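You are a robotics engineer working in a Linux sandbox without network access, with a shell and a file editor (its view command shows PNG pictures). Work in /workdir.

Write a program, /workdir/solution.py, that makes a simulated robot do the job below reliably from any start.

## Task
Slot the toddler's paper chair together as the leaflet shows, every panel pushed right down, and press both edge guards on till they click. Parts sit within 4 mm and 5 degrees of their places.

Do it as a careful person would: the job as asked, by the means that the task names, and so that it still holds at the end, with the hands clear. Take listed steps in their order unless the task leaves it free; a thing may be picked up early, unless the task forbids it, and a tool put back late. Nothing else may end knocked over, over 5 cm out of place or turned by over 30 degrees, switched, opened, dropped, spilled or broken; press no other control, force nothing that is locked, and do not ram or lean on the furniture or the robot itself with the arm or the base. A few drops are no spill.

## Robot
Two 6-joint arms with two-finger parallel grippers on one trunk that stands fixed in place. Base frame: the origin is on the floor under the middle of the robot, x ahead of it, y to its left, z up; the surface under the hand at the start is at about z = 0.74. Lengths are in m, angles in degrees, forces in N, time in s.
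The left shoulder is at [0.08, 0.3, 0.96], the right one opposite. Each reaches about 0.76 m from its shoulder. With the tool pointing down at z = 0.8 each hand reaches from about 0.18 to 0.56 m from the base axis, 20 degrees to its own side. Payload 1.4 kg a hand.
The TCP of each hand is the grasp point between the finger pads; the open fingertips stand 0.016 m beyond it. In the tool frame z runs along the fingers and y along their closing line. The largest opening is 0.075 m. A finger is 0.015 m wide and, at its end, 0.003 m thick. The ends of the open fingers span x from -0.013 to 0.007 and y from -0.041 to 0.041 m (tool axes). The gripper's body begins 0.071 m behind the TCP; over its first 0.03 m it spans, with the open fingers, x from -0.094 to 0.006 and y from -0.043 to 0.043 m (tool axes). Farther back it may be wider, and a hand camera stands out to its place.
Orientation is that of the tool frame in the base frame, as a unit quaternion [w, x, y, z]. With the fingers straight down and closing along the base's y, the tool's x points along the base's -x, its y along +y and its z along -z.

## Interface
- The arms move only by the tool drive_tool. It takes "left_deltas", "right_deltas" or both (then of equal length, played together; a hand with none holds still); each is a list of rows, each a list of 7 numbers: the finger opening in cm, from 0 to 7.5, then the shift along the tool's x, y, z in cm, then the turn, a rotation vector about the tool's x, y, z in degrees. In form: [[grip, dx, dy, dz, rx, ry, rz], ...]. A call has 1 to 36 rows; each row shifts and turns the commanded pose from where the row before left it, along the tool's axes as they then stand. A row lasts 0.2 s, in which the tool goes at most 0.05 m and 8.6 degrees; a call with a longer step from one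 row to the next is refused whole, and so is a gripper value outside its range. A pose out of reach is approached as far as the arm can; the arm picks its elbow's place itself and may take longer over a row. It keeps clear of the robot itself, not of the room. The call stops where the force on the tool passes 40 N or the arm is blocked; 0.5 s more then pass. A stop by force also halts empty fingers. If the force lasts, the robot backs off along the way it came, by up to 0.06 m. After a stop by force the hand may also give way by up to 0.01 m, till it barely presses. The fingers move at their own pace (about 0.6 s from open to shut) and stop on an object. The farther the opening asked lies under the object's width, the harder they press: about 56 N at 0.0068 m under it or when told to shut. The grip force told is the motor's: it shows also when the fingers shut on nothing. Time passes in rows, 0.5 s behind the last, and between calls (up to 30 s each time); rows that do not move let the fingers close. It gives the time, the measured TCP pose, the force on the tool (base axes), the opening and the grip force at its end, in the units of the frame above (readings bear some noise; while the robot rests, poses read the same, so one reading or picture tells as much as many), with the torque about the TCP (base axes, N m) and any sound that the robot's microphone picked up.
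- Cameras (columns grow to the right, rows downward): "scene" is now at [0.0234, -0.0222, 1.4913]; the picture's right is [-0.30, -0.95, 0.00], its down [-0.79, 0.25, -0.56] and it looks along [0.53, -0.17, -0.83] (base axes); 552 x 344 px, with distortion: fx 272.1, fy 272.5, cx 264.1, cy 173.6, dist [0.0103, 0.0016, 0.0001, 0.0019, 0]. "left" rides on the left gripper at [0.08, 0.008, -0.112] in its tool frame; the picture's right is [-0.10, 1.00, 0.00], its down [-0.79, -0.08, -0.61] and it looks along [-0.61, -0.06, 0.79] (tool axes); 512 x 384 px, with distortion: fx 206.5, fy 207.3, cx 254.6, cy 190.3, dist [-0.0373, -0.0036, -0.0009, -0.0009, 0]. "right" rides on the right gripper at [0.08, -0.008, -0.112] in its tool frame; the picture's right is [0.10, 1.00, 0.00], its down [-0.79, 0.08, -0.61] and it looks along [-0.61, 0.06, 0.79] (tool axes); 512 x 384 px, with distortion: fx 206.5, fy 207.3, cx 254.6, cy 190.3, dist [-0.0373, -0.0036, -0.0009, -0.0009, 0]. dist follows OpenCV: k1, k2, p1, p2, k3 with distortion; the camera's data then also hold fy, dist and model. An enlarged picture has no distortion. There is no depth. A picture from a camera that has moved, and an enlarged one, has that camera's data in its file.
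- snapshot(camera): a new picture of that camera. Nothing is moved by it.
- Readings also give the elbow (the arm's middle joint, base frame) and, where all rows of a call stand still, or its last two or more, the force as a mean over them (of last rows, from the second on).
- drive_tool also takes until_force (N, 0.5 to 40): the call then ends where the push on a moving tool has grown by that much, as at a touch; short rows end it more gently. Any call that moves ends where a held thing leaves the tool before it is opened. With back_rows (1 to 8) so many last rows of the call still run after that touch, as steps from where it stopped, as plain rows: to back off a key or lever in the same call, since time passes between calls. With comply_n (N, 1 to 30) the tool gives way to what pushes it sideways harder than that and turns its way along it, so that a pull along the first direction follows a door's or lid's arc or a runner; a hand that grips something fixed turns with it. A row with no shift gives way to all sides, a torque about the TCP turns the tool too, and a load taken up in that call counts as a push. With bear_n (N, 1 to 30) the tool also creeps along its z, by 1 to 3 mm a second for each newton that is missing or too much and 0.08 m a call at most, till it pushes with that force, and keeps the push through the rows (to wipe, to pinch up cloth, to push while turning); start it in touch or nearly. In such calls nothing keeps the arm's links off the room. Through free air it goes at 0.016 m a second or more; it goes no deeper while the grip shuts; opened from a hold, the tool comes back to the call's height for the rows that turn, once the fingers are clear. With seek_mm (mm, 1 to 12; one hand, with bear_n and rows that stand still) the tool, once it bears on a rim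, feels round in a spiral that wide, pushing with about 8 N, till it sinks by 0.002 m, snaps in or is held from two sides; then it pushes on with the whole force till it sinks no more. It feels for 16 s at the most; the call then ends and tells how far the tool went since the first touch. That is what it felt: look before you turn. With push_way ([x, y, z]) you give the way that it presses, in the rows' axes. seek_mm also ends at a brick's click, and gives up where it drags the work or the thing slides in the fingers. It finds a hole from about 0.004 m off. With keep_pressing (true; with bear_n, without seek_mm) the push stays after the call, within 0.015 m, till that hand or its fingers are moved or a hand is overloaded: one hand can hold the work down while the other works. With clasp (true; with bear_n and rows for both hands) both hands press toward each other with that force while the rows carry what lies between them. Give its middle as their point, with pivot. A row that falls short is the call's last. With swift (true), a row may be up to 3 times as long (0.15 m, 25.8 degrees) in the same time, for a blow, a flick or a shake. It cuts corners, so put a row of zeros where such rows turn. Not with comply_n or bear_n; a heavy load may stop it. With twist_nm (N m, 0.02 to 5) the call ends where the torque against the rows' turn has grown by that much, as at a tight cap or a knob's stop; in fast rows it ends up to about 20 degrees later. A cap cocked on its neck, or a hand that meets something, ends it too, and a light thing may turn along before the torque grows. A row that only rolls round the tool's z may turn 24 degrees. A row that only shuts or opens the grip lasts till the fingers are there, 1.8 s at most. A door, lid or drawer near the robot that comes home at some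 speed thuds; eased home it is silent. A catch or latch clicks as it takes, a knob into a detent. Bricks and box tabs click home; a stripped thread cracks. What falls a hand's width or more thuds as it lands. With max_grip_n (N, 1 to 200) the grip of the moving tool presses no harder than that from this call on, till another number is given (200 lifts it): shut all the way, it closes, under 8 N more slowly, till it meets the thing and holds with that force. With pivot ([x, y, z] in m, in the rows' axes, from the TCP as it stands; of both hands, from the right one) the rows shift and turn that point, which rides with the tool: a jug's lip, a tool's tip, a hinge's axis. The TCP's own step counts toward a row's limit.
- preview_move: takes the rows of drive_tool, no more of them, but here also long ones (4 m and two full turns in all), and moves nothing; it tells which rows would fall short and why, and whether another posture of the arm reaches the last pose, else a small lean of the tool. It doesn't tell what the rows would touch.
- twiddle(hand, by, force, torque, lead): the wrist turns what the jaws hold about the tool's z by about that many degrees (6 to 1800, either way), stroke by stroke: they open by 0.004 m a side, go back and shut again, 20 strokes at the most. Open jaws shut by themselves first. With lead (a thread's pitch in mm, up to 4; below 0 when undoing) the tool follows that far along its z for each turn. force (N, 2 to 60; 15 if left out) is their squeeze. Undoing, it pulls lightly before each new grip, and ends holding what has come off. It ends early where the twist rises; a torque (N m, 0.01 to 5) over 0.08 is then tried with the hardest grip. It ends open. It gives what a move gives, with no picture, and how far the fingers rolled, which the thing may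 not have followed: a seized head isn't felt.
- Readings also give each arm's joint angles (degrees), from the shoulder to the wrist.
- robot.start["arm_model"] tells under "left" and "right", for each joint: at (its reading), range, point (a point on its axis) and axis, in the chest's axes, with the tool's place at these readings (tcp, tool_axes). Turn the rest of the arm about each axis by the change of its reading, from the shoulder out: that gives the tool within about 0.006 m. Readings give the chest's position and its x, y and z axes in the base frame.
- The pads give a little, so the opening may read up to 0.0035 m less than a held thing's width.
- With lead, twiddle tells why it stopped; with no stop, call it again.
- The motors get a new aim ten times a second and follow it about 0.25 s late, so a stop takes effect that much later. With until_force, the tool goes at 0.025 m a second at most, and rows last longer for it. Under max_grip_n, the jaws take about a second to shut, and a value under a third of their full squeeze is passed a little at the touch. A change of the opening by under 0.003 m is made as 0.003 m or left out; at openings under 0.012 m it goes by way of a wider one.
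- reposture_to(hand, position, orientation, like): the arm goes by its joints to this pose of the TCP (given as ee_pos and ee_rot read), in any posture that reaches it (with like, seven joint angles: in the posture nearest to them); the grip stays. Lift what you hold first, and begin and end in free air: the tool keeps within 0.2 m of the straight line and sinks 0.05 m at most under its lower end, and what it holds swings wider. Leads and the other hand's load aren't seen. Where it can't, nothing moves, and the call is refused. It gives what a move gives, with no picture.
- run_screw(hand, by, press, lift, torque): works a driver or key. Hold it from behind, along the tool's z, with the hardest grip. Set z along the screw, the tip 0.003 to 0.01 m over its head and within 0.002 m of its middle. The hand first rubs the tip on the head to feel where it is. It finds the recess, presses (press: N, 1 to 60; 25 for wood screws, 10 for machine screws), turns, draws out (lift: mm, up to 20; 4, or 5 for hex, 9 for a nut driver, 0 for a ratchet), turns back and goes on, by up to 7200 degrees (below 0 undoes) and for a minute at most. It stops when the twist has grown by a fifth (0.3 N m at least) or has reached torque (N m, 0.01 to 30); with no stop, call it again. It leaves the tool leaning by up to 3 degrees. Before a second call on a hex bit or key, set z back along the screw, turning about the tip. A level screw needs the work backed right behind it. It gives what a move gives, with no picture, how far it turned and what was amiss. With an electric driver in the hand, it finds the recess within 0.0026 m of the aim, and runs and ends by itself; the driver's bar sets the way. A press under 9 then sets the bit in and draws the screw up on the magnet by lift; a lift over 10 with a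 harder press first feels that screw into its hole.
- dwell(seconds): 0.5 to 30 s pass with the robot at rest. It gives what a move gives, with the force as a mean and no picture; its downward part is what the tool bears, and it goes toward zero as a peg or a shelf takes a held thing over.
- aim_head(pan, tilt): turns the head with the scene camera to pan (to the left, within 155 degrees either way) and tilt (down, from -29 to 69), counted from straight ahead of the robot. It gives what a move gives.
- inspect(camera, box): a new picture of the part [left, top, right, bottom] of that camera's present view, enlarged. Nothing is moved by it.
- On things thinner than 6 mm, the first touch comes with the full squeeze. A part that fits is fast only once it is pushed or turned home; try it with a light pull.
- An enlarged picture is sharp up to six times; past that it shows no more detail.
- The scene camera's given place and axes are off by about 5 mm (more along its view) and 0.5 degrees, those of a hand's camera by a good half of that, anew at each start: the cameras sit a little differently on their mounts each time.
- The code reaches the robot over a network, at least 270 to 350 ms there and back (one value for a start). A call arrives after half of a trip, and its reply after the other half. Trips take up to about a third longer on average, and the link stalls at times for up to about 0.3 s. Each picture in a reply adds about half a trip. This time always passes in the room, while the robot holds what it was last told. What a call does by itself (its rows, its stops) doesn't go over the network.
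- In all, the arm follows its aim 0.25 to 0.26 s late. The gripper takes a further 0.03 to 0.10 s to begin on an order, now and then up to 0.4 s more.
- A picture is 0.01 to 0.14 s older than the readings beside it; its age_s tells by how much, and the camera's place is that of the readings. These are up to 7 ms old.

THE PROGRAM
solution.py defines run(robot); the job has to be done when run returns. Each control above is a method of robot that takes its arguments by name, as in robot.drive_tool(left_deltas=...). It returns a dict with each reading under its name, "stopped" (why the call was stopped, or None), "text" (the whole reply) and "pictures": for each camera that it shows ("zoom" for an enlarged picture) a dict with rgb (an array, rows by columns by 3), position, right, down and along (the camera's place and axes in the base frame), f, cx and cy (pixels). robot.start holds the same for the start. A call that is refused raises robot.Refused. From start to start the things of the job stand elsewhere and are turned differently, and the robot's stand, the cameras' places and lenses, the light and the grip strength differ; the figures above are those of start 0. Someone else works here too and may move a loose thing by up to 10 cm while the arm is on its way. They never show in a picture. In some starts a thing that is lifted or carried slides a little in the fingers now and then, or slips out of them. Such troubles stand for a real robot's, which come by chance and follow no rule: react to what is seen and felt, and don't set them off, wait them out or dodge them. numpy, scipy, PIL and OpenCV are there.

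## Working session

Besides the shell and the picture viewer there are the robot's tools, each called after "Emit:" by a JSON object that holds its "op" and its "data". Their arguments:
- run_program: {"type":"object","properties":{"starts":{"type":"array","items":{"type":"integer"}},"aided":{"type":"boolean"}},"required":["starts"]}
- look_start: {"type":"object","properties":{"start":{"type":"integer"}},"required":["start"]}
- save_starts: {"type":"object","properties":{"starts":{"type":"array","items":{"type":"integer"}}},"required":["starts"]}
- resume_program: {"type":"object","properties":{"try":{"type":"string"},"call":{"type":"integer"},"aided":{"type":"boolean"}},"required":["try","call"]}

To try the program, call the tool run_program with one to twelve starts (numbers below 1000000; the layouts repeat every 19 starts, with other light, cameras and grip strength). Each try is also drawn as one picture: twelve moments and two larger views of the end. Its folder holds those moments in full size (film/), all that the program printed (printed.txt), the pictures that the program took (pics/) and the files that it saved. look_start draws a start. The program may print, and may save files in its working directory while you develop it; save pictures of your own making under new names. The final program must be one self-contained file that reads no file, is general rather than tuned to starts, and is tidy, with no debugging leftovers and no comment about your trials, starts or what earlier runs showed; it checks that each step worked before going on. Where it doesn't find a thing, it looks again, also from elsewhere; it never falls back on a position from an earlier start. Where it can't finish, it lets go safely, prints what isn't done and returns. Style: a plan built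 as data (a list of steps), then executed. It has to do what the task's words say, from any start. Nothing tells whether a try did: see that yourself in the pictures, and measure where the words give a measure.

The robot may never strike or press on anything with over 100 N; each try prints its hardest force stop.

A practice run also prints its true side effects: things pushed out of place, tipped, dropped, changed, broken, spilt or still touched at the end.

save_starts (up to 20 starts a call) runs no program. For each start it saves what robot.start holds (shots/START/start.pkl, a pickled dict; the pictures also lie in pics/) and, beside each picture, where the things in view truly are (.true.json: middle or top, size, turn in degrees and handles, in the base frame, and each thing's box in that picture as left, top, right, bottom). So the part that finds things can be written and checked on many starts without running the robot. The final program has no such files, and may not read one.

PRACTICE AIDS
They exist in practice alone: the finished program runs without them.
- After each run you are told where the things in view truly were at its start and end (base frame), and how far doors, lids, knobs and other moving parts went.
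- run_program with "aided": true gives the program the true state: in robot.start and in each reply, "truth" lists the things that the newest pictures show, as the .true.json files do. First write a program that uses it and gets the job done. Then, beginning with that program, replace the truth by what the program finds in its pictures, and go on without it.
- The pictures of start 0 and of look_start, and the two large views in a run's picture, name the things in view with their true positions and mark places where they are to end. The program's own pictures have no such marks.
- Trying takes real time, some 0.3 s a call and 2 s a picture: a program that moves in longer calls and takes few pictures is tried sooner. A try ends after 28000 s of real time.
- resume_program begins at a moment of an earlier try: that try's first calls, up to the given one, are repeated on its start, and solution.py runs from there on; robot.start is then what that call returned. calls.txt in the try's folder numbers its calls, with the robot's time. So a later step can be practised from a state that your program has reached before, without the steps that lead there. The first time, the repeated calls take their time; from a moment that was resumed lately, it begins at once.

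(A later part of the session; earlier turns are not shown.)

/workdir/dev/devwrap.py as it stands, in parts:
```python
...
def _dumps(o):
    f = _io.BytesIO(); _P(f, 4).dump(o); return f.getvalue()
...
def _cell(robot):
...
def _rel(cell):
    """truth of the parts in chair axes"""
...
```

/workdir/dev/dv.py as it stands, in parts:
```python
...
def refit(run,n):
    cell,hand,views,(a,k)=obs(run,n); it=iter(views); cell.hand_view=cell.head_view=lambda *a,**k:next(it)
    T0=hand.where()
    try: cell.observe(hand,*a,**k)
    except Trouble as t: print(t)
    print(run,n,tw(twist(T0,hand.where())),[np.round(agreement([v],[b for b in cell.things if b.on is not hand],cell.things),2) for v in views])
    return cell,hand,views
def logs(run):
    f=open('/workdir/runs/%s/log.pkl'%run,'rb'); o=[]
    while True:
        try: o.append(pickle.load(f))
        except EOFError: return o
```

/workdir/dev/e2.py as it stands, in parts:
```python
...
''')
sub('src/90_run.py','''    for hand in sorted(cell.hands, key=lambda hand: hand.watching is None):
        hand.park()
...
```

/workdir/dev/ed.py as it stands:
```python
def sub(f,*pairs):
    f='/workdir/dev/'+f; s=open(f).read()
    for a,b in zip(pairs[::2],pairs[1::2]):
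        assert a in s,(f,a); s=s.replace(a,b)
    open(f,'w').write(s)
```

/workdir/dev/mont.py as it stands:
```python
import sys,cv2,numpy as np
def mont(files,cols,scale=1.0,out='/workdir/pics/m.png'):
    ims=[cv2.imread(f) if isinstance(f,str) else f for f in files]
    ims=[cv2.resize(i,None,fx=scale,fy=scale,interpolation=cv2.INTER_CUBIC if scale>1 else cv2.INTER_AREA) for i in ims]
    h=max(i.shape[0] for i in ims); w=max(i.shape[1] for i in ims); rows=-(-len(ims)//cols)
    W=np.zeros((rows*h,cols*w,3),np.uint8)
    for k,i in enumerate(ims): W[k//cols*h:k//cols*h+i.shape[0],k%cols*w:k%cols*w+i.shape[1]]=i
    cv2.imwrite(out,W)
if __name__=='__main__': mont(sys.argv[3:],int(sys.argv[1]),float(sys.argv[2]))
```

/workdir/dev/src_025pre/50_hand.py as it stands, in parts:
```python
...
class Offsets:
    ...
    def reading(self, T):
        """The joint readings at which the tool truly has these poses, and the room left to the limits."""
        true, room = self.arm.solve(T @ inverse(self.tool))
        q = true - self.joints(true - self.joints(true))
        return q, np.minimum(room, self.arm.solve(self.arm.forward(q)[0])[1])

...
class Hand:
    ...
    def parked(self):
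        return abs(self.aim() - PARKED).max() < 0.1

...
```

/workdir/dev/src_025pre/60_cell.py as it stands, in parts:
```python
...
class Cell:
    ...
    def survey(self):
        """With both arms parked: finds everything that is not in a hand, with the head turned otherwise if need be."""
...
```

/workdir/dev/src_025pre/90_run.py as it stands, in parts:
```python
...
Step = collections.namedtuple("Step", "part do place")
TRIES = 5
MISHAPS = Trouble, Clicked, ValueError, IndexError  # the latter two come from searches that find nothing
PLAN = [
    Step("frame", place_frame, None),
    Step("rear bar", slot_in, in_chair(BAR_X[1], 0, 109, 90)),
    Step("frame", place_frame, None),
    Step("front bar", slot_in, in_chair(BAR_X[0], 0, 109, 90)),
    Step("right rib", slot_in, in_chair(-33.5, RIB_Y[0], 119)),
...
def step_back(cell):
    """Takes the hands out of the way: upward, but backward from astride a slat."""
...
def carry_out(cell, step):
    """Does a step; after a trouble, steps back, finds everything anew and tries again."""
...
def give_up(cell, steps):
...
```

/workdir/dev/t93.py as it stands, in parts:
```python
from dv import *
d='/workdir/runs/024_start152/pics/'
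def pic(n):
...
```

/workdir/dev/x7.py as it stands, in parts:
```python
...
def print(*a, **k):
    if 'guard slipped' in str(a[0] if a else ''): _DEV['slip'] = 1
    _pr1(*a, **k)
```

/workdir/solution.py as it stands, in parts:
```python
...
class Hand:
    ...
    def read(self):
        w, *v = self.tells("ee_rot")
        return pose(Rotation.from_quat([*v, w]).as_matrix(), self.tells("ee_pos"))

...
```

```bash
cd /workdir/dev; cat build.py; ls x*.py; cat x7.py; cat x3.py; sed -n 70,140p devwrap.py
```

```text
"""build.py [experiment.py] [runfolder:tag ...]: writes /workdir/solution.py; 'final' = no dev code"""
import sys,glob,base64,re
src=''.join(open(f).read() for f in sorted(glob.glob('/workdir/dev/src/[1-9]*.py')))
a=sys.argv[1:]
if a[0]=='final':
    src=re.sub(r'    def tell\(.*# dev\n.*# dev\n\n','',src)
    src=''.join(l for l in src.splitlines(True) if not l.rstrip().endswith('# dev'))
else:
    src+=open('/workdir/dev/devwrap.py').read()
    cks=[]
    for x in a[1:]:
        r,t=x.split(':'); d='/workdir/runs/'+r; n=re.findall(r'== checkpoint %s call (\d+)'%t,open(d+'/notes.txt').read())[-1]
        cks.append((base64.b64encode(open(d+'/ck_%s.pkl'%t,'rb').read()),int(n))); print('resume',r,'at call',n)
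    src+="_CK = %r\n"%cks
    src+=open('/workdir/dev/'+a[0]).read()
open('/workdir/solution.py','w').write(src.rstrip()+'\n')
x1.py
x2.py
x3.py
x4.py
x5.py
x6.py
x7.py


def run(robot):
    cell=_cell(robot)
    try:
        if not _CK and not cell.beyond: cell.open_view()
        for k in range(getattr(cell,'next',0),len(PLAN)):
            print('   ####',k,PLAN[k].part)
            if not carry_out(cell,PLAN[k]):
                give_up(cell,PLAN[k:]); break
            cell.next=k+1; _check(cell,str(k))
        else: print('done')
    except Exception: print(_tb.format_exc()[-500:])
    _rel(cell)

_take0, _drops = take_guard, {}
def take_guard(cell, hand, guard, grip):
    _take0(cell, hand, guard, grip)
    L = _DEV.setdefault('L', _layout(cell.robot)); second = any(b.on is cell.frame and b.shape is GUARD for b in cell.things)
    at = {(0, False): apply(cell.stand.T, [-.03, -.03, .035]), (0, True): apply(cell.frame.T, [-.125, .172, .13]),
          (12, True): apply(cell.stand.T, [-.032, -.015, .03])}.get((L, second))
    if at is None or second in _drops or hand is not cell.left or L == 12 and _DEV.get('slip'): return
    _drops[second] = 1
    T = shift(at - guard.T[:3, 3]) @ hand.where()
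    if L == 12: T = shift(at) @ pose(Z * (heading(cell.stand.T) + np.pi / 2 - heading(guard.T) + np.pi / 2) % np.pi * Z - Z * np.pi / 2) @ shift(-at) @ T
    for up in np.arange(0, .2, .01):
        if hand.ease((raised(T, up)[None], .04, cell.fixtures(guard)))[0] > 6: break
    hand.travel(raised(T, up)); let_go(hand, None, .02)
    raise Trouble('TEST drop from %s' % (at + Z * up).round(3))
_pr1 = print
def print(*a, **k):
    if 'guard slipped' in str(a[0] if a else ''): _DEV['slip'] = 1
    _pr1(*a, **k)


def run(robot):
    cell=_cell(robot)
    try:
        if not _CK and not cell.beyond: cell.open_view()
        for k in range(getattr(cell,'next',0),len(PLAN)):
            print('   ####',k,PLAN[k].part)
            if not carry_out(cell,PLAN[k]):
                give_up(cell,PLAN[k:]); break
            cell.next=k+1; _check(cell,str(k))
        else: print('done')
    except Exception: print(_tb.format_exc()[-500:])
    _rel(cell)
        return _observe0(s, hand, *a, **k)
    finally:
        del s.hand_view, s.head_view
        st = [b for b in s.things if b.on is not hand]
        ag = lambda v, b: '%.2f/%d' % agreement(v, b, s.things)
        fo = [hand.load] if hand.load else [a[3]] if len(a) > 3 else [p for p, _ in (a[1] if len(a) > 1 else k.get('loose', ()))]
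        _note('obs', s.robot.n, hand.side[0], 'hand', _tw(twist(T0, hand.where())), '| hold', _tw(twist(inverse(H0), inverse(hand.hold))) if hand.load else '',
              '| all', ag(taken[:-1], st), ag(taken[-1:], st), 'part', ag(taken[:-1], fo), ag(taken[-1:], fo), '| fr', _tw(twist(F0, s.frame.T))[:9])
Cell.observe = _observe
def _lite(r): return {k: v for k, v in r.items() if k != 'pictures'}
def _check(cell, tag):
    rd = cell.reading; cell.reading = _lite(rd)
    open('ck_%s.pkl' % tag, 'wb').write(_dumps(cell)); cell.reading = rd
    _note('== checkpoint', tag, 'call', cell.robot.n, 'clock', rd.get('clock'), _tm.strftime('%H:%M:%S'))
def _cell(robot):
    rob = _DEV['rob'] = _Rob(robot)
    if _CK:
        cs = [(_loads(_b64.b64decode(b), rob), n) for b, n in _CK]
        cell, rob.n = min(cs, key=lambda c: abs(c[0].reading['clock'] - robot.start['clock']) + 100 * sum(np.abs(np.subtract(c[0].reading[k], robot.start[k])).sum() for k in ('left_ee_pos', 'right_ee_pos')))
        cell.reading.update(robot.start)
    else:
        cell = Cell(rob)
    _DEV['cell'] = cell
    return cell
def _rel(cell):
    """truth of the parts in chair axes"""
    cell.head_view(); T = cell.robot.truth
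    if not T: return
    f = [t for t in T if 'frame' in t['name']][0]; F = inverse(pose(Z * (f['yaw'] + 90) * DEG, [*f['centre'][:2], .74]))
    places = [s.place[:3, 3] * 1e3 for s in PLAN if s.place is not None]; good = []; out = []
    for t in T:
        if not any(k in t['name'] for k in ('bar', 'rib', 'chan', 'slat', 'guard')) or 'yaw' not in t: continue
        p = apply(F, t['centre']) * 1e3; d = min(np.linalg.norm(p - q) for q in places); a = (t['yaw'] - f['yaw'] + 45) % 90 - 45
        if d < 3.6 and abs(a) < 4 and t['tilt'] < 4: good.append(d)
        elif abs(p[1]) < 170 or t['tilt'] > 15: out.append('%s %s %d %d' % (t['name'][-6:], p.round().astype(int), a, t['tilt']))
    print('TRUE in place', len(good), 'worst %.1f' % max(good, default=0), '; off:', out)
def _layout(robot):
    f = [t for t in robot.start['truth'] if 'frame' in t['name']][0]['centre']
    L = [(.41,-.103),(.572,-.097),(.413,-.021),(.374,.083),(.441,-.021),(.481,.047),(.471,.028),(.448,-.05),(.421,.05),(.566,-.082),(.428,-.059),(.492,-.004),(.414,.015),(.48,.081),(.496,.012),(.475,-.088),(.493,.143),(.444,.027),(.431,.017)]
    return int(np.linalg.norm(np.array(L) - f[:2], axis=1).argmin())
_CK, _CKN = None, 0
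```

```bash
cd /workdir/dev; python3 - <<'E'
from ed import sub
sub('src/90_run.py','TRIES = 5','TRIES = 7')
from dv import *
cell,hand,views=refit('024_start152',830)
cell.wide=None; cell.next=15
print([h.parked() for h in cell.hands],[h.watching is None for h in cell.hands],cell.reading['clock'])
open('/workdir/runs/024_start152/ck_lean.pkl','wb').write(_dumps(cell))
open('/workdir/runs/024_start152/notes.txt','a').write('== checkpoint lean call 830\n')
E
sed -n 826,834p ../runs/024_start152/calls.txt | cut -c1-160; head -3 ../runs/024_start152/calls.txt | cut -c1-160
cat > x8.py <<'E'


def run(robot):
    cell=_cell(robot)
    try:
        step_back(cell); cell.survey()
        for k in range(cell.next,len(PLAN)):
            print('   ####',k,PLAN[k].part)
            if not carry_out(cell,PLAN[k]):
                give_up(cell,PLAN[k:]); break
        else: print('done')
    except Exception: print(_tb.format_exc()[-500:])
    _rel(cell)
E
timeout 560 python3 t76.py 0 2>&1 | tail -12 | cut -c1-200
```

```text
024_start152 830 0.5 0.0 -0.3 0.0 0.1 0.1 [array([  0.8, 802. ]), array([   0.88, 1461.  ])]
[np.True_, np.False_] [True, False] 1381.4
826 1370.8 s inspect
827 1375.8 s drive_tool
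828 1381.4 s drive_tool
829 1381.7 s snapshot
830 1382.2 s inspect
831 1388.5 s drive_tool
832 1388.9 s snapshot
1 3.3 s drive_tool
2 3.7 s snapshot
3 4.4 s snapshot
0 rea 222/166/240c8; fro 210/90/90c5; rig 251/125/166c5; mid 257/165/165c4; lef 258/147/164c6; cha 213/90/90c5; cha 211/140/140c6; cha 207/156/190c6; cha 204/190/240c8; Mleft 0 -15 [0.34 0.   1.  ] fiTraceback (most recent call last):
  File "<stdin>", line 7, in <module>
NameError: name '_dumps' is not defined
```

```bash
cd /workdir/dev; python3 - <<'E'
from dv import *
import dv
cell,hand,views=refit('024_start152',830)
cell.wide=None; cell.next=15
for k in ('hand_view','head_view'): cell.__dict__.pop(k,None)
open('/workdir/runs/024_start152/ck_lean.pkl','wb').write(dv._dumps(cell))
open('/workdir/runs/024_start152/notes.txt','a').write('== checkpoint lean call 830\n')
E
grep -n TRIES src/90_run.py; python3 build.py final; python3 lint.py; awk 'length>120' ../solution.py | wc -l; python3 build.py x8.py 024_start152:lean; python3 -c "import ast;ast.parse(open('/workdir/solution.py').read())"; (python3 t76.py 0 > /tmp/t76.txt 2>&1 &)
```

```text
024_start152 830 0.5 0.0 -0.3 0.0 0.1 0.1 [array([  0.8, 802. ]), array([   0.88, 1461.  ])]
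29:TRIES = 7
93:    for attempt in range(TRIES):
once: ['run']
undefined: ['trouble', 'np', 'contextlib', 'refusal', 'collections', 'cv2', 'functools', 'Rotation', 'itertools', 'block_diag']
look_at_seat {'place'}
press_down {'place'}
0
resume 024_start152 at call 830
```

Emit:
{"op": "resume_program", "data": {"try": "024_start152", "call": 830, "aided": true}}

```text
start 152: the program crashed; ended at 1382 s after 0 calls; force stops 0; side effects: none; picture: runs/025_start152/film.png
truly, at the start (base frame, m): toddler chair frame middle [0.41, -0.103, 0.912], turned -81.0 degrees; slotted cross bar middle [0.401, 0.132, 0.794], turned -4.0 degrees; slotted cross bar middle [0.398, 0.098, 0.794], turned -4.0 degrees; seat rib middle [0.449, 0.231, 0.784], turned -4.0 degrees; seat rib middle [0.446, 0.197, 0.784], turned -4.0 degrees; seat rib middle [0.443, 0.163, 0.784], turned -4.0 degrees; back slat middle [0.414, 0.302, 0.775], turned -4.0 degrees; back slat middle [0.411, 0.268, 0.775], turned -4.0 degrees; back slat middle [0.417, 0.336, 0.775], turned -4.0 degrees; seat channel middle [0.406, -0.315, 0.775], turned -5.0 degrees; seat channel middle [0.4, -0.387, 0.775], turned -5.0 degrees; seat channel middle [0.393, -0.458, 0.775], turned -5.0 degrees; seat channel middle [0.386, -0.53, 0.775], turned -5.0 degrees; edge guard middle [0.277, 0.244, 0.755], turned 25.0 degrees; edge guard middle [0.278, 0.171, 0.755], turned -66.0 degrees; panel stand middle [0.408, 0.217, 0.752], turned -94.0 degrees
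truly, at the end (base frame, m): toddler chair frame middle [0.405, -0.094, 0.912], turned -85.0 degrees; slotted cross bar middle [0.297, -0.104, 0.849], turned -85.0 degrees; slotted cross bar middle [0.447, -0.089, 0.849], turned -85.0 degrees; seat rib middle [0.366, -0.037, 0.859], turned 6.0 degrees; seat rib middle [0.371, -0.097, 0.859], turned 6.0 degrees; seat rib middle [0.377, -0.157, 0.859], turned 5.0 degrees; back slat middle [0.487, -0.087, 0.936], turned -85.0 degrees; back slat middle [0.51, -0.085, 0.99], turned -85.0 degrees; back slat middle [0.531, -0.081, 1.044], turned 95.0 degrees; seat channel middle [0.298, -0.105, 0.874], turned 95.0 degrees; seat channel middle [0.347, -0.1, 0.874], turned 95.0 degrees; seat channel middle [0.397, -0.095, 0.874], turned 95.0 degrees; seat channel middle [0.446, -0.09, 0.874], turned 95.0 degrees; edge guard middle [0.547, -0.201, 1.081], turned 95.0 degrees; edge guard middle [0.368, 0.206, 0.765], turned 111.0 degrees; seat board middle [0.396, -0.422, 0.744], turned -95.0 degrees
n.py", line 1103, in park
    self.travel(PARKED)
    ~~~~~~~~~~~^^^^^^^^
  File "solution.py", line 1093, in travel
    stopped = self.play(self.paced(self.route(self.aim(), goal)))
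  File "solution.py", line 995, in play
    reply = self.cell.call("drive_tool", **{self.side + "_deltas": rows[first:first + 36]}, **options)
  File "solution.py", line 1241, in call
    except self.robot.Refused as refusal:
           ^^^^^^^^^^^^^^^^^^
AttributeError: 'NoneType' object has no attribute 'Refused'

Traceback (most recent call last):
  File "solution.py", line 1240, in call
    reply = getattr(self.robot, control)(**arguments)
            ~~~~~~~^^^^^^^^^^^^^^^^^^^^^
AttributeError: 'NoneType' object has no attribute 'snapshot'

During handling of the above exception, another exception occurred:

Traceback (most recent call last):
  File "solution.py", line 2930, in run
    _rel(cell)
    ~~~~^^^^^^
  File "solution.py", line 2902, in _rel
    cell.head_view(); T = cell.robot.truth
    ~~~~~~~~~~~~~~^^
  File "solution.py", line 1300, in head_view
    picture = self.call("snapshot", camera="scene")["pictures"]["scene"]
              ~~~~~~~~~^^^^^^^^^^^^^^^^^^^^^^^^^^^^
  File "solution.py", line 1241, in call
    except self.robot.Refused as refusal:
           ^^^^^^^^^^^^^^^^^^
AttributeError: 'NoneType' object has no attribute 'Refused'
```

```bash
cd /workdir/dev; sed -i "s/    cell=_cell(robot)/    cell=_cell(robot); cell.robot=_DEV['rob']/" x8.py; python3 build.py x8.py 024_start152:lean; tail -c 700 /tmp/t76.txt
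```

```text
resume 024_start152 at call 830
0 rea 222/166/240c8; fro 210/90/90c5; rig 251/125/166c5; mid 257/165/165c4; lef 258/147/164c6; cha 213/90/90c5; cha 211/140/140c6; cha 207/156/190c6; cha 204/190/240c8; Mleft 0 -15 [0.34 0.   1.  ] fir; gre 239/155/155c6; gre 160/160/282c7; Mleft 0 -75 [0.38 0.   1.  ] fir; yel 224/126/195c7; yel 202/202/304c8 t3; red 237/195/195c5; red 207/207/326c5; gua 111/93/93c5; gua 96/93/95c8; gua 109/109/332c3; gua 106/106/328c3; done
```

Emit:
{"op": "resume_program", "data": {"try": "024_start152", "call": 830, "aided": true}}

```text
start 152: the program ran to its end; ended at 1775 s after 230 calls; force stops 0; side effects: none; picture: runs/026_start152/film.png
truly, at the start (base frame, m): toddler chair frame middle [0.41, -0.103, 0.912], turned -81.0 degrees; slotted cross bar middle [0.401, 0.132, 0.794], turned -4.0 degrees; slotted cross bar middle [0.398, 0.098, 0.794], turned -4.0 degrees; seat rib middle [0.449, 0.231, 0.784], turned -4.0 degrees; seat rib middle [0.446, 0.197, 0.784], turned -4.0 degrees; seat rib middle [0.443, 0.163, 0.784], turned -4.0 degrees; back slat middle [0.414, 0.302, 0.775], turned -4.0 degrees; back slat middle [0.411, 0.268, 0.775], turned -4.0 degrees; back slat middle [0.417, 0.336, 0.775], turned -4.0 degrees; seat channel middle [0.406, -0.315, 0.775], turned -5.0 degrees; seat channel middle [0.4, -0.387, 0.775], turned -5.0 degrees; seat channel middle [0.393, -0.458, 0.775], turned -5.0 degrees; seat channel middle [0.386, -0.53, 0.775], turned -5.0 degrees; edge guard middle [0.277, 0.244, 0.755], turned 25.0 degrees; edge guard middle [0.278, 0.171, 0.755], turned -66.0 degrees; panel stand middle [0.408, 0.217, 0.752], turned -94.0 degrees
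truly, at the end (base frame, m): toddler chair frame middle [0.404, -0.092, 0.912], turned -85.0 degrees; seat rib middle [0.365, -0.035, 0.859], turned 5.0 degrees; seat rib middle [0.37, -0.095, 0.859], turned 5.0 degrees; seat rib middle [0.376, -0.155, 0.859], turned 5.0 degrees; back slat middle [0.486, -0.085, 0.936], turned -85.0 degrees; back slat middle [0.508, -0.083, 0.99], turned -85.0 degrees; back slat middle [0.53, -0.08, 1.044], turned 95.0 degrees; seat channel middle [0.296, -0.102, 0.874], turned 95.0 degrees; seat channel middle [0.346, -0.098, 0.874], turned 95.0 degrees; seat channel middle [0.396, -0.093, 0.874], turned 95.0 degrees; seat channel middle [0.445, -0.088, 0.874], turned 95.0 degrees; edge guard middle [0.546, -0.199, 1.081], turned 95.0 degrees; edge guard middle [0.524, 0.04, 1.081], turned 95.0 degrees; seat board middle [0.396, -0.422, 0.744], turned -95.0 degrees; orange t-shirt middle [0.521, 0.618, 0.776], its own corners (two of the hem, then the upper outer ends) [[0.525, 0.539, 0.745], [0.517, 0.611, 0.745], [0.619, 0.667, 0.745], [0.444, 0.563, 0.745]], the middle of its top edge [0.543, 0.702, 0.749], 20% lying open; garment tub middle [0.53, 0.615, 0.782], turned 0.0 degrees
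guard: the guard does not click
done
TRUE in place 12 worst 1.3 ; off: []
```

```bash
cd /workdir; cut -c1-170 runs/026_start152/notes.txt | grep -v "found frame\|found stand" | tail -90
```

```text
obs 914 r hand -1.4 -2.5 -4.7 0.3 0.9 0.2 | hold  | all 0.76/781 0.81/274 part 0.51/74 0.77/30 | fr -0.0 -0.0
   guesses [0.81]
   measured 0.81 ['0.97/35', '0.72/39', '0.73/30']
obs 922 l hand -0.0 0.3 -0.8 -0.3 0.0 0.1 | hold 0.3 0.2 0.2 0.2 -0.4 -0.1 | all 0.74/86 0.83/287 part 0.62/94 0.78/27 | fr -0.0 -0.1
obs 925 r hand -0.5 -0.1 0.1 0.0 -0.0 -0.1 | hold  | all 0.78/901 0.82/314 part 0.54/76 0.63/30 | fr -0.1 -0.1
   guesses [0.79]
   measured 0.79 ['0.97/37', '0.76/37', '0.61/28']
   lowered 18 [ 0.4  0.1 21.1 -0.1 -0.3  0.1]
   lowered 1 [-0.7 -0.5  1.4  0.2 -0.1  0.1]
obs 931 r hand -0.7 -0.5 0.3 -0.0 -0.1 -0.1 | hold  | all 0.76/909 0.79/310 part 0.32/74 0.10/30 | fr -0.1 0.0 
   guesses [0.87]
   measured 0.87 ['1.00/37', '1.00/37', '0.53/30']
   press on [-0.2 -0.4  3.5  0.3  0.   0. ] [-0.8, 0.2, 0.4]
   press 27 [-0.2 -0.4  3.5  0.3  0.   0. ] [-0.8, 0.2, 0.4]
obs 935 r hand -0.1 -0.1 0.1 -0.0 -0.0 -0.0 | hold  | all 0.80/908 0.89/306 part 0.82/74 1.00/23 | fr -0.1 -0.0
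   guesses [0.92]
   measured 0.92 ['1.00/37', '0.78/37', '1.00/22']
   press on [-0.3  0.1  2.6  0.1  0.  -0.1] [-0.5, 0.5, 0.8]
obs 940 r hand -0.2 -0.0 0.1 -0.0 -0.0 -0.0 | hold  | all 0.80/909 0.86/312 part 0.72/74 0.79/28 | fr -0.3 0.0 
   guesses [0.9]
   measured 0.9 ['1.00/37', '0.92/37', '0.75/28']
   press on [ 0.4  0.1  2.2  0.1 -0.2  0.1] [0.5, 0.1, -0.6]
   press 33 [ 0.4  0.1  2.2  0.1 -0.2  0.1] [0.5, 0.1, -0.6]
obs 944 r hand -0.1 -0.1 -0.1 -0.0 -0.0 -0.0 | hold  | all 0.82/912 0.85/312 part 0.89/74 0.72/29 | fr 0.0 -0.0 
   guesses [0.9]
   measured 0.9 ['1.00/37', '0.92/37', '0.76/29']
   press on [ 0.2 -0.1  2.4 -0.1  0.3  0.2] [-1.5, 0.8, 0.3]
obs 949 r hand -0.1 -0.0 0.2 -0.0 -0.0 -0.0 | hold  | all 0.78/914 0.86/305 part 0.53/74 1.00/22 | fr -0.1 0.0 
   guesses [0.99]
   measured 0.99 ['1.00/38', '0.97/38', '1.00/23']
   press on [-0.2  0.1  2.1 -0.2 -0.3 -0.3] [-1.3, 0.4, -0.4]
   press 36 [-0.2  0.1  2.1 -0.2 -0.3 -0.3] [-1.3, 0.4, -0.4]
obs 953 r hand -0.1 -0.1 -0.0 0.0 -0.0 -0.0 | hold  | all 0.81/912 0.87/307 part 0.86/78 1.00/24 | fr -0.1 0.0 
   guesses [0.99]
   measured 0.99 ['1.00/39', '0.97/39', '1.00/24']
   press on [ 0.3  0.2  2.3  0.1 -0.3 -0. ] [0.6, 0.0, 0.5]
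obs 958 r hand -0.2 -0.1 -0.0 -0.0 -0.0 -0.0 | hold  | all 0.81/908 0.86/306 part 0.78/74 0.96/23 | fr -0.1 -0.0
   guesses [0.94]
   measured 0.94 ['0.97/37', '0.89/37', '0.96/23']
   press on [-0.3  0.4  2.5 -0.1  0.  -0.6] [-1.7, -0.7, 0.7]
   press 38 [-0.3  0.4  2.5 -0.1  0.  -0.6] [-1.7, -0.7, 0.7]
guard: the guard does not click
   move left None [-0.115  0.09   0.167] 120 [-0.  1. -0.]
obs 972 l hand 0.8 0.5 -0.9 0.0 0.1 -0.1 | hold -0.9 -0.2 -1.0 -0.1 0.1 0.2 | all 0.82/945 0.73/361 part 0.69/94 0.95/40 | fr -0.1 0.0 
obs 977 l hand 1.5 0.1 -0.4 0.0 0.0 0.2 | hold -0.0 0.0 0.1 0.0 0.0 0.0 | all 0.82/854 0.73/343 part 0.69/94 0.82/39 | fr -0.1 0.1 
   fits [0.77 0.92 0.84 0.51]
   guard 0.92 [ 0.279 -0.014  0.906] 124 [0. 1. 0.]
   move left (0.036, array([-0.  , -0.98, -0.17]), np.float64(0.0)) [0.131 0.12  0.341] 0 [-0. -0.  1.]
obs 989 l hand -0.8 0.7 -0.7 0.2 -0.1 0.0 | hold  | all 0.85/841 0.80/541 part 0.84/111 0.90/69 | fr -0.1 0.1 
obs 994 l hand -0.8 0.4 -0.1 -0.0 0.1 -0.1 | hold  | all 0.84/789 0.79/534 part 0.81/110 0.88/69 | fr 0.0 -0.0 
   watch right [   2. -224.  153.] [ 17.  17.  59.  48.  38. -97.] 2.3 20
obs 1006 l hand -2.5 0.1 2.5 -0.1 0.2 0.2 | hold 0.5 -1.1 0.3 -0.2 -0.1 0.6 | all 0.78/54 0.78/245 part 0.71/98 0.67/21 | fr -0.5 -0.7
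obs 1009 r hand 0.6 0.3 -0.6 0.0 0.1 0.2 | hold  | all 0.80/779 0.80/260 part 0.79/71 0.64/14 | fr 0.1 0.1 -
   guesses [0.75]
   measured 0.75 ['0.77/35', '0.76/38', '0.64/14']
obs 1017 l hand -0.9 0.3 -1.3 -0.2 0.0 0.1 | hold 0.0 0.3 0.0 0.1 0.0 0.0 | all 0.76/89 0.84/283 part 0.68/104 0.80/10 | fr 0.1 -0.2 
obs 1020 r hand -0.2 0.2 0.1 -0.0 -0.1 0.0 | hold  | all 0.80/900 0.85/291 part 0.58/76 0.83/12 | fr 0.1 0.0 0
   guesses [0.84]
   measured 0.84 ['0.89/38', '0.76/38', '0.91/11']
   lowered 18 [-0.9  1.1 18.5  0.4  0.1  0. ]
   lowered 15 [ 1.   0.5 16.8 -0.2 -0.1  0.1]
   lowered 1 [ 0.7 -1.1 13.2 -1.1 -2.4 -0.6]
   lowered 1 [-0.1  1.2  1.4 -0.1 -0.2  0. ]
obs 1031 r hand -0.7 -0.3 0.4 -0.0 -0.1 -0.1 | hold  | all 0.79/911 0.86/296 part 0.34/76 1.00/12 | fr -0.2 0.6 
   guesses [0.88]
   measured 0.88 ['0.97/35', '0.74/35', '1.00/13']
   press on [-0.1 -0.   3.   0.  -0.2 -0.2] [0.4, 0.2, 3.0]
   press 27 [-0.1 -0.   3.   0.  -0.2 -0.2] [0.4, 0.2, 3.0]
obs 1035 r hand -0.1 -0.4 -0.0 0.0 0.0 -0.1 | hold  | all 0.82/905 0.86/297 part 0.66/70 1.00/13 | fr -0.0 -0.0
   guesses [0.88]
   measured 0.88 ['0.97/35', '0.74/35', '1.00/13']
   press on [-0.3 -0.3  3.3  0.  -0.4 -0.5] [0.3, 1.2, 1.6]
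obs 1040 r hand 0.1 -0.0 -0.1 -0.0 0.0 0.0 | hold  | all 0.80/917 0.81/303 part 0.38/74 0.19/21 | fr -0.9 -0.1
   guesses [0.88]
   measured 0.88 ['1.00/38', '0.89/38', '0.64/22']
   press on [ 0.4 -0.1  2.9  0.3  0.9  0.2] [1.1, 0.0, 1.7]
   press 33 [ 0.4 -0.1  2.9  0.3  0.9  0.2] [1.1, 0.0, 1.7]
call 1041 drive_tool ['heard: snap']
   #### 16 whole chair
   checked channel 1.0 [-0.1 -0.   0.2  0.  -0.1 -0.2]
   checked channel 1.0 [-0.2  0.1 -0.1 -0.1 -0.   0. ]
   checked channel 0.99 [-0.1  0.  -0.3 -0.  -0.1  0. ]
   checked channel 0.99 [-0.1  0.  -0.3 -0.1 -0.1  0. ]
   checked green slat 0.95 [-0.1 -0.2 -0.2 -0.  -0.2  0.2]
   checked yellow slat 0.94 [ 0.2 -0.3 -0.6 -0.1 -0.1  0.1]
   checked red slat 0.96 [ 0.4 -0.2 -0.  -0.1 -0.1  0. ]
   checked guard 0.93 [ 0.1 -0.1  0.7 -0.  -0.  -0. ]
   checked guard 0.95 [ 0.1  0.2  0.5  0.   0.  -0.1]
done
TRUE in place 12 worst 1.3 ; off: []
```

View /workdir/runs/026_start152/film.png

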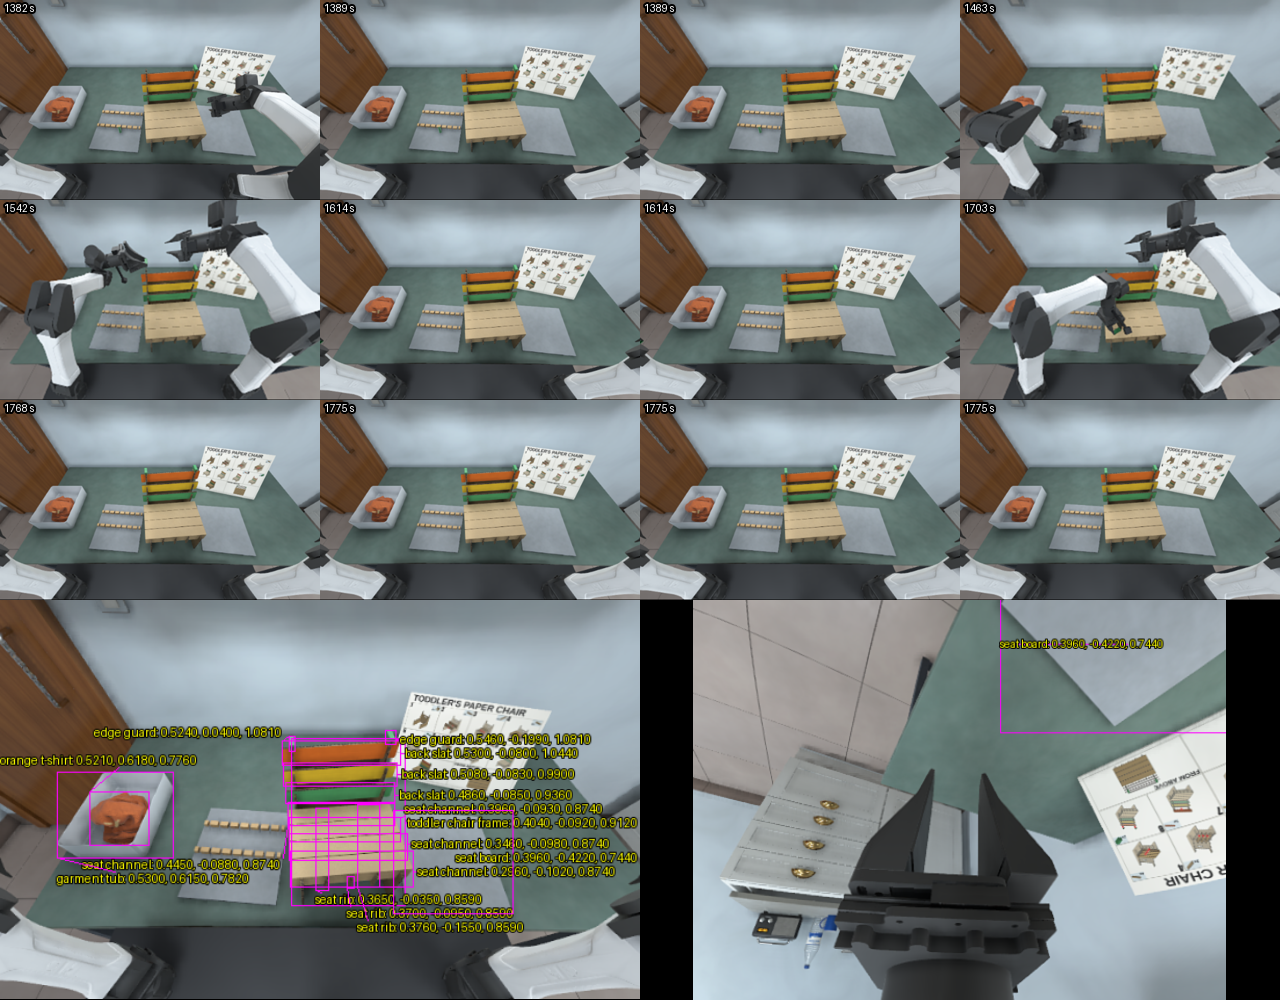

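```bash
cd /workdir/dev; cut -c1-170 ../runs/026_start152/notes.txt | grep -v "found frame\|found stand\|fits" | head -36; python3 - <<'E'
from dv import *
L=logs('026_start152')
for n,name,k,r,cmd in L:
    if name=='drive_tool' and 'left_deltas' in k and n in (932,941,950,959,1032,1041):
        rows=np.array(k['left_deltas']); c=np.cumsum(rows[:,1:],0); i=np.linalg.norm(c[:,:3],axis=1).argmax()
        print(n,len(rows),c[i].round(1),r['stopped'],r['left_joint angles'],r['left_opening'],r['left_gripper_force'],r.get('heard'))
E
```

```text
   #### 15 guard
   guard 0.64 [0.369 0.207 0.757] -158 [ 0.  0. -1.]
   guard 0.64 [0.369 0.207 0.757] -158 [ 0.  0. -1.]
   guard 0.65 [0.369 0.207 0.757] -158 [ 0.  0. -1.]
   guard 0.64 [0.37  0.208 0.757] -157 [ 0.  0. -1.]
   watch left [  7. 194. 235.] [  12.   17.  103.   33.   50. -109.] 1.5 20
obs 848 l hand 0.4 -0.2 -0.7 0.0 -0.0 -0.1 | hold  | all 0.76/694 0.88/1453 part 0.00/0 0.00/0 | fr -0.1 0.1 
   guard 0.78 [0.363 0.204 0.764] -159 [-0.4  0.  -0.9]
   move left (0.036, array([-0.  , -0.77,  0.64]), np.float64(1.0)) [-0.115  0.09   0.167] 100 [-0.  1. -0.]
obs 854 l hand -0.9 -0.6 -0.5 0.2 -0.0 0.0 | hold  | all 0.80/782 0.79/448 part 0.72/138 0.72/32 | fr 0.1 -0.4 
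obs 858 l hand -0.4 0.8 -0.2 -0.1 0.0 0.0 | hold  | all 0.84/739 0.82/424 part 0.90/114 0.92/39 | fr -0.4 0.0 
obs 865 l hand 0.4 0.3 -0.2 -0.1 0.1 -0.0 | hold  | all 0.82/718 0.82/378 part 0.82/114 1.00/8 | fr -0.0 0.0 
obs 879 l hand 3.0 -0.2 1.5 0.3 0.1 -0.2 | hold 0.0 0.0 0.0 -0.0 0.0 -0.0 | all 0.90/805 0.91/507 part 0.72/106 0.75/8 | fr 0.1 0.3 -
obs 883 l hand -0.2 -0.3 0.3 0.1 0.1 0.2 | hold 0.0 0.1 -0.0 0.0 0.0 -0.0 | all 0.90/735 0.91/496 part 0.70/106 0.75/8 | fr 0.1 0.0 -
   guard 0.93 [ 0.278 -0.017  0.906] 105 [0. 1. 0.]
   move left (0.036, array([-0.  , -0.98,  0.17]), np.float64(0.0)) [0.131 0.12  0.341] 0 [-0. -0.  1.]
obs 895 l hand 0.3 1.1 -1.0 -0.3 0.2 -0.1 | hold  | all 0.80/1280 0.76/393 part 0.88/112 0.86/49 | fr -0.1 -0.1
obs 901 l hand -0.4 0.7 0.1 -0.1 -0.0 -0.0 | hold  | all 0.80/1175 0.72/382 part 0.82/110 0.83/54 | fr -0.1 0.1 
   watch right [   2. -224.  153.] [ 17.  17.  59.  49.  38. -97.] 2.3 20
obs 911 l hand 1.2 0.3 0.7 0.4 0.5 -0.0 | hold 0.1 0.1 -0.1 0.2 -0.2 -0.1 | all 0.81/27 0.81/244 part 0.62/98 0.75/32 | fr -0.4 -0.3
obs 914 r hand -1.4 -2.5 -4.7 0.3 0.9 0.2 | hold  | all 0.76/781 0.81/274 part 0.51/74 0.77/30 | fr -0.0 -0.0
   guesses [0.81]
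   measured 0.81 ['0.97/35', '0.72/39', '0.73/30']
obs 922 l hand -0.0 0.3 -0.8 -0.3 0.0 0.1 | hold 0.3 0.2 0.2 0.2 -0.4 -0.1 | all 0.74/86 0.83/287 part 0.62/94 0.78/27 | fr -0.0 -0.1
obs 925 r hand -0.5 -0.1 0.1 0.0 -0.0 -0.1 | hold  | all 0.78/901 0.82/314 part 0.54/76 0.63/30 | fr -0.1 -0.1
   guesses [0.79]
   measured 0.79 ['0.97/37', '0.76/37', '0.61/28']
   lowered 18 [ 0.4  0.1 21.1 -0.1 -0.3  0.1]
   lowered 1 [-0.7 -0.5  1.4  0.2 -0.1  0.1]
obs 931 r hand -0.7 -0.5 0.3 -0.0 -0.1 -0.1 | hold  | all 0.76/909 0.79/310 part 0.32/74 0.10/30 | fr -0.1 0.0 
   guesses [0.87]
   measured 0.87 ['1.00/37', '1.00/37', '0.53/30']
   press on [-0.2 -0.4  3.5  0.3  0.   0. ] [-0.8, 0.2, 0.4]
   press 27 [-0.2 -0.4  3.5  0.3  0.   0. ] [-0.8, 0.2, 0.4]
obs 935 r hand -0.1 -0.1 0.1 -0.0 -0.0 -0.0 | hold  | all 0.80/908 0.89/306 part 0.82/74 1.00/23 | fr -0.1 -0.0
   guesses [0.92]
932 8 [  5.9  -1.3  -0.6   3.7   5.6 -11.7] None [9.2, 35.9, 0.0, 97.4, -81.2, 15.6, 35.1] 0.0353 56.1 None
941 8 [  5.9  -1.3  -0.7   3.8   5.6 -11.6] None [9.2, 35.8, 0.0, 97.8, -81.1, 15.9, 34.8] 0.0353 55.7 None
950 8 [  5.8  -1.3  -0.7   3.8   5.4 -11.2] None [9.2, 35.8, 0.0, 97.8, -81.2, 15.9, 34.6] 0.0353 55.9 None
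959 8 [  6.1  -1.3  -0.7   4.    5.8 -12. ] None [9.2, 36.2, 0.0, 97.4, -81.9, 15.8, 35.4] 0.0353 56.5 None
1032 12 [ 14.8  -0.3   1.9  -1.8  14.5 -29. ] None [10.9, 27.2, 0.0, 77.6, 14.6, 16.0, -29.7] 0.0353 55.8 None
1041 14 [ 18.9  -0.2   2.6  -2.4  19.9 -36.5] None [10.9, 27.4, 0.0, 78.3, 15.0, 16.5, -29.5] 0.0353 55.9 snap
```

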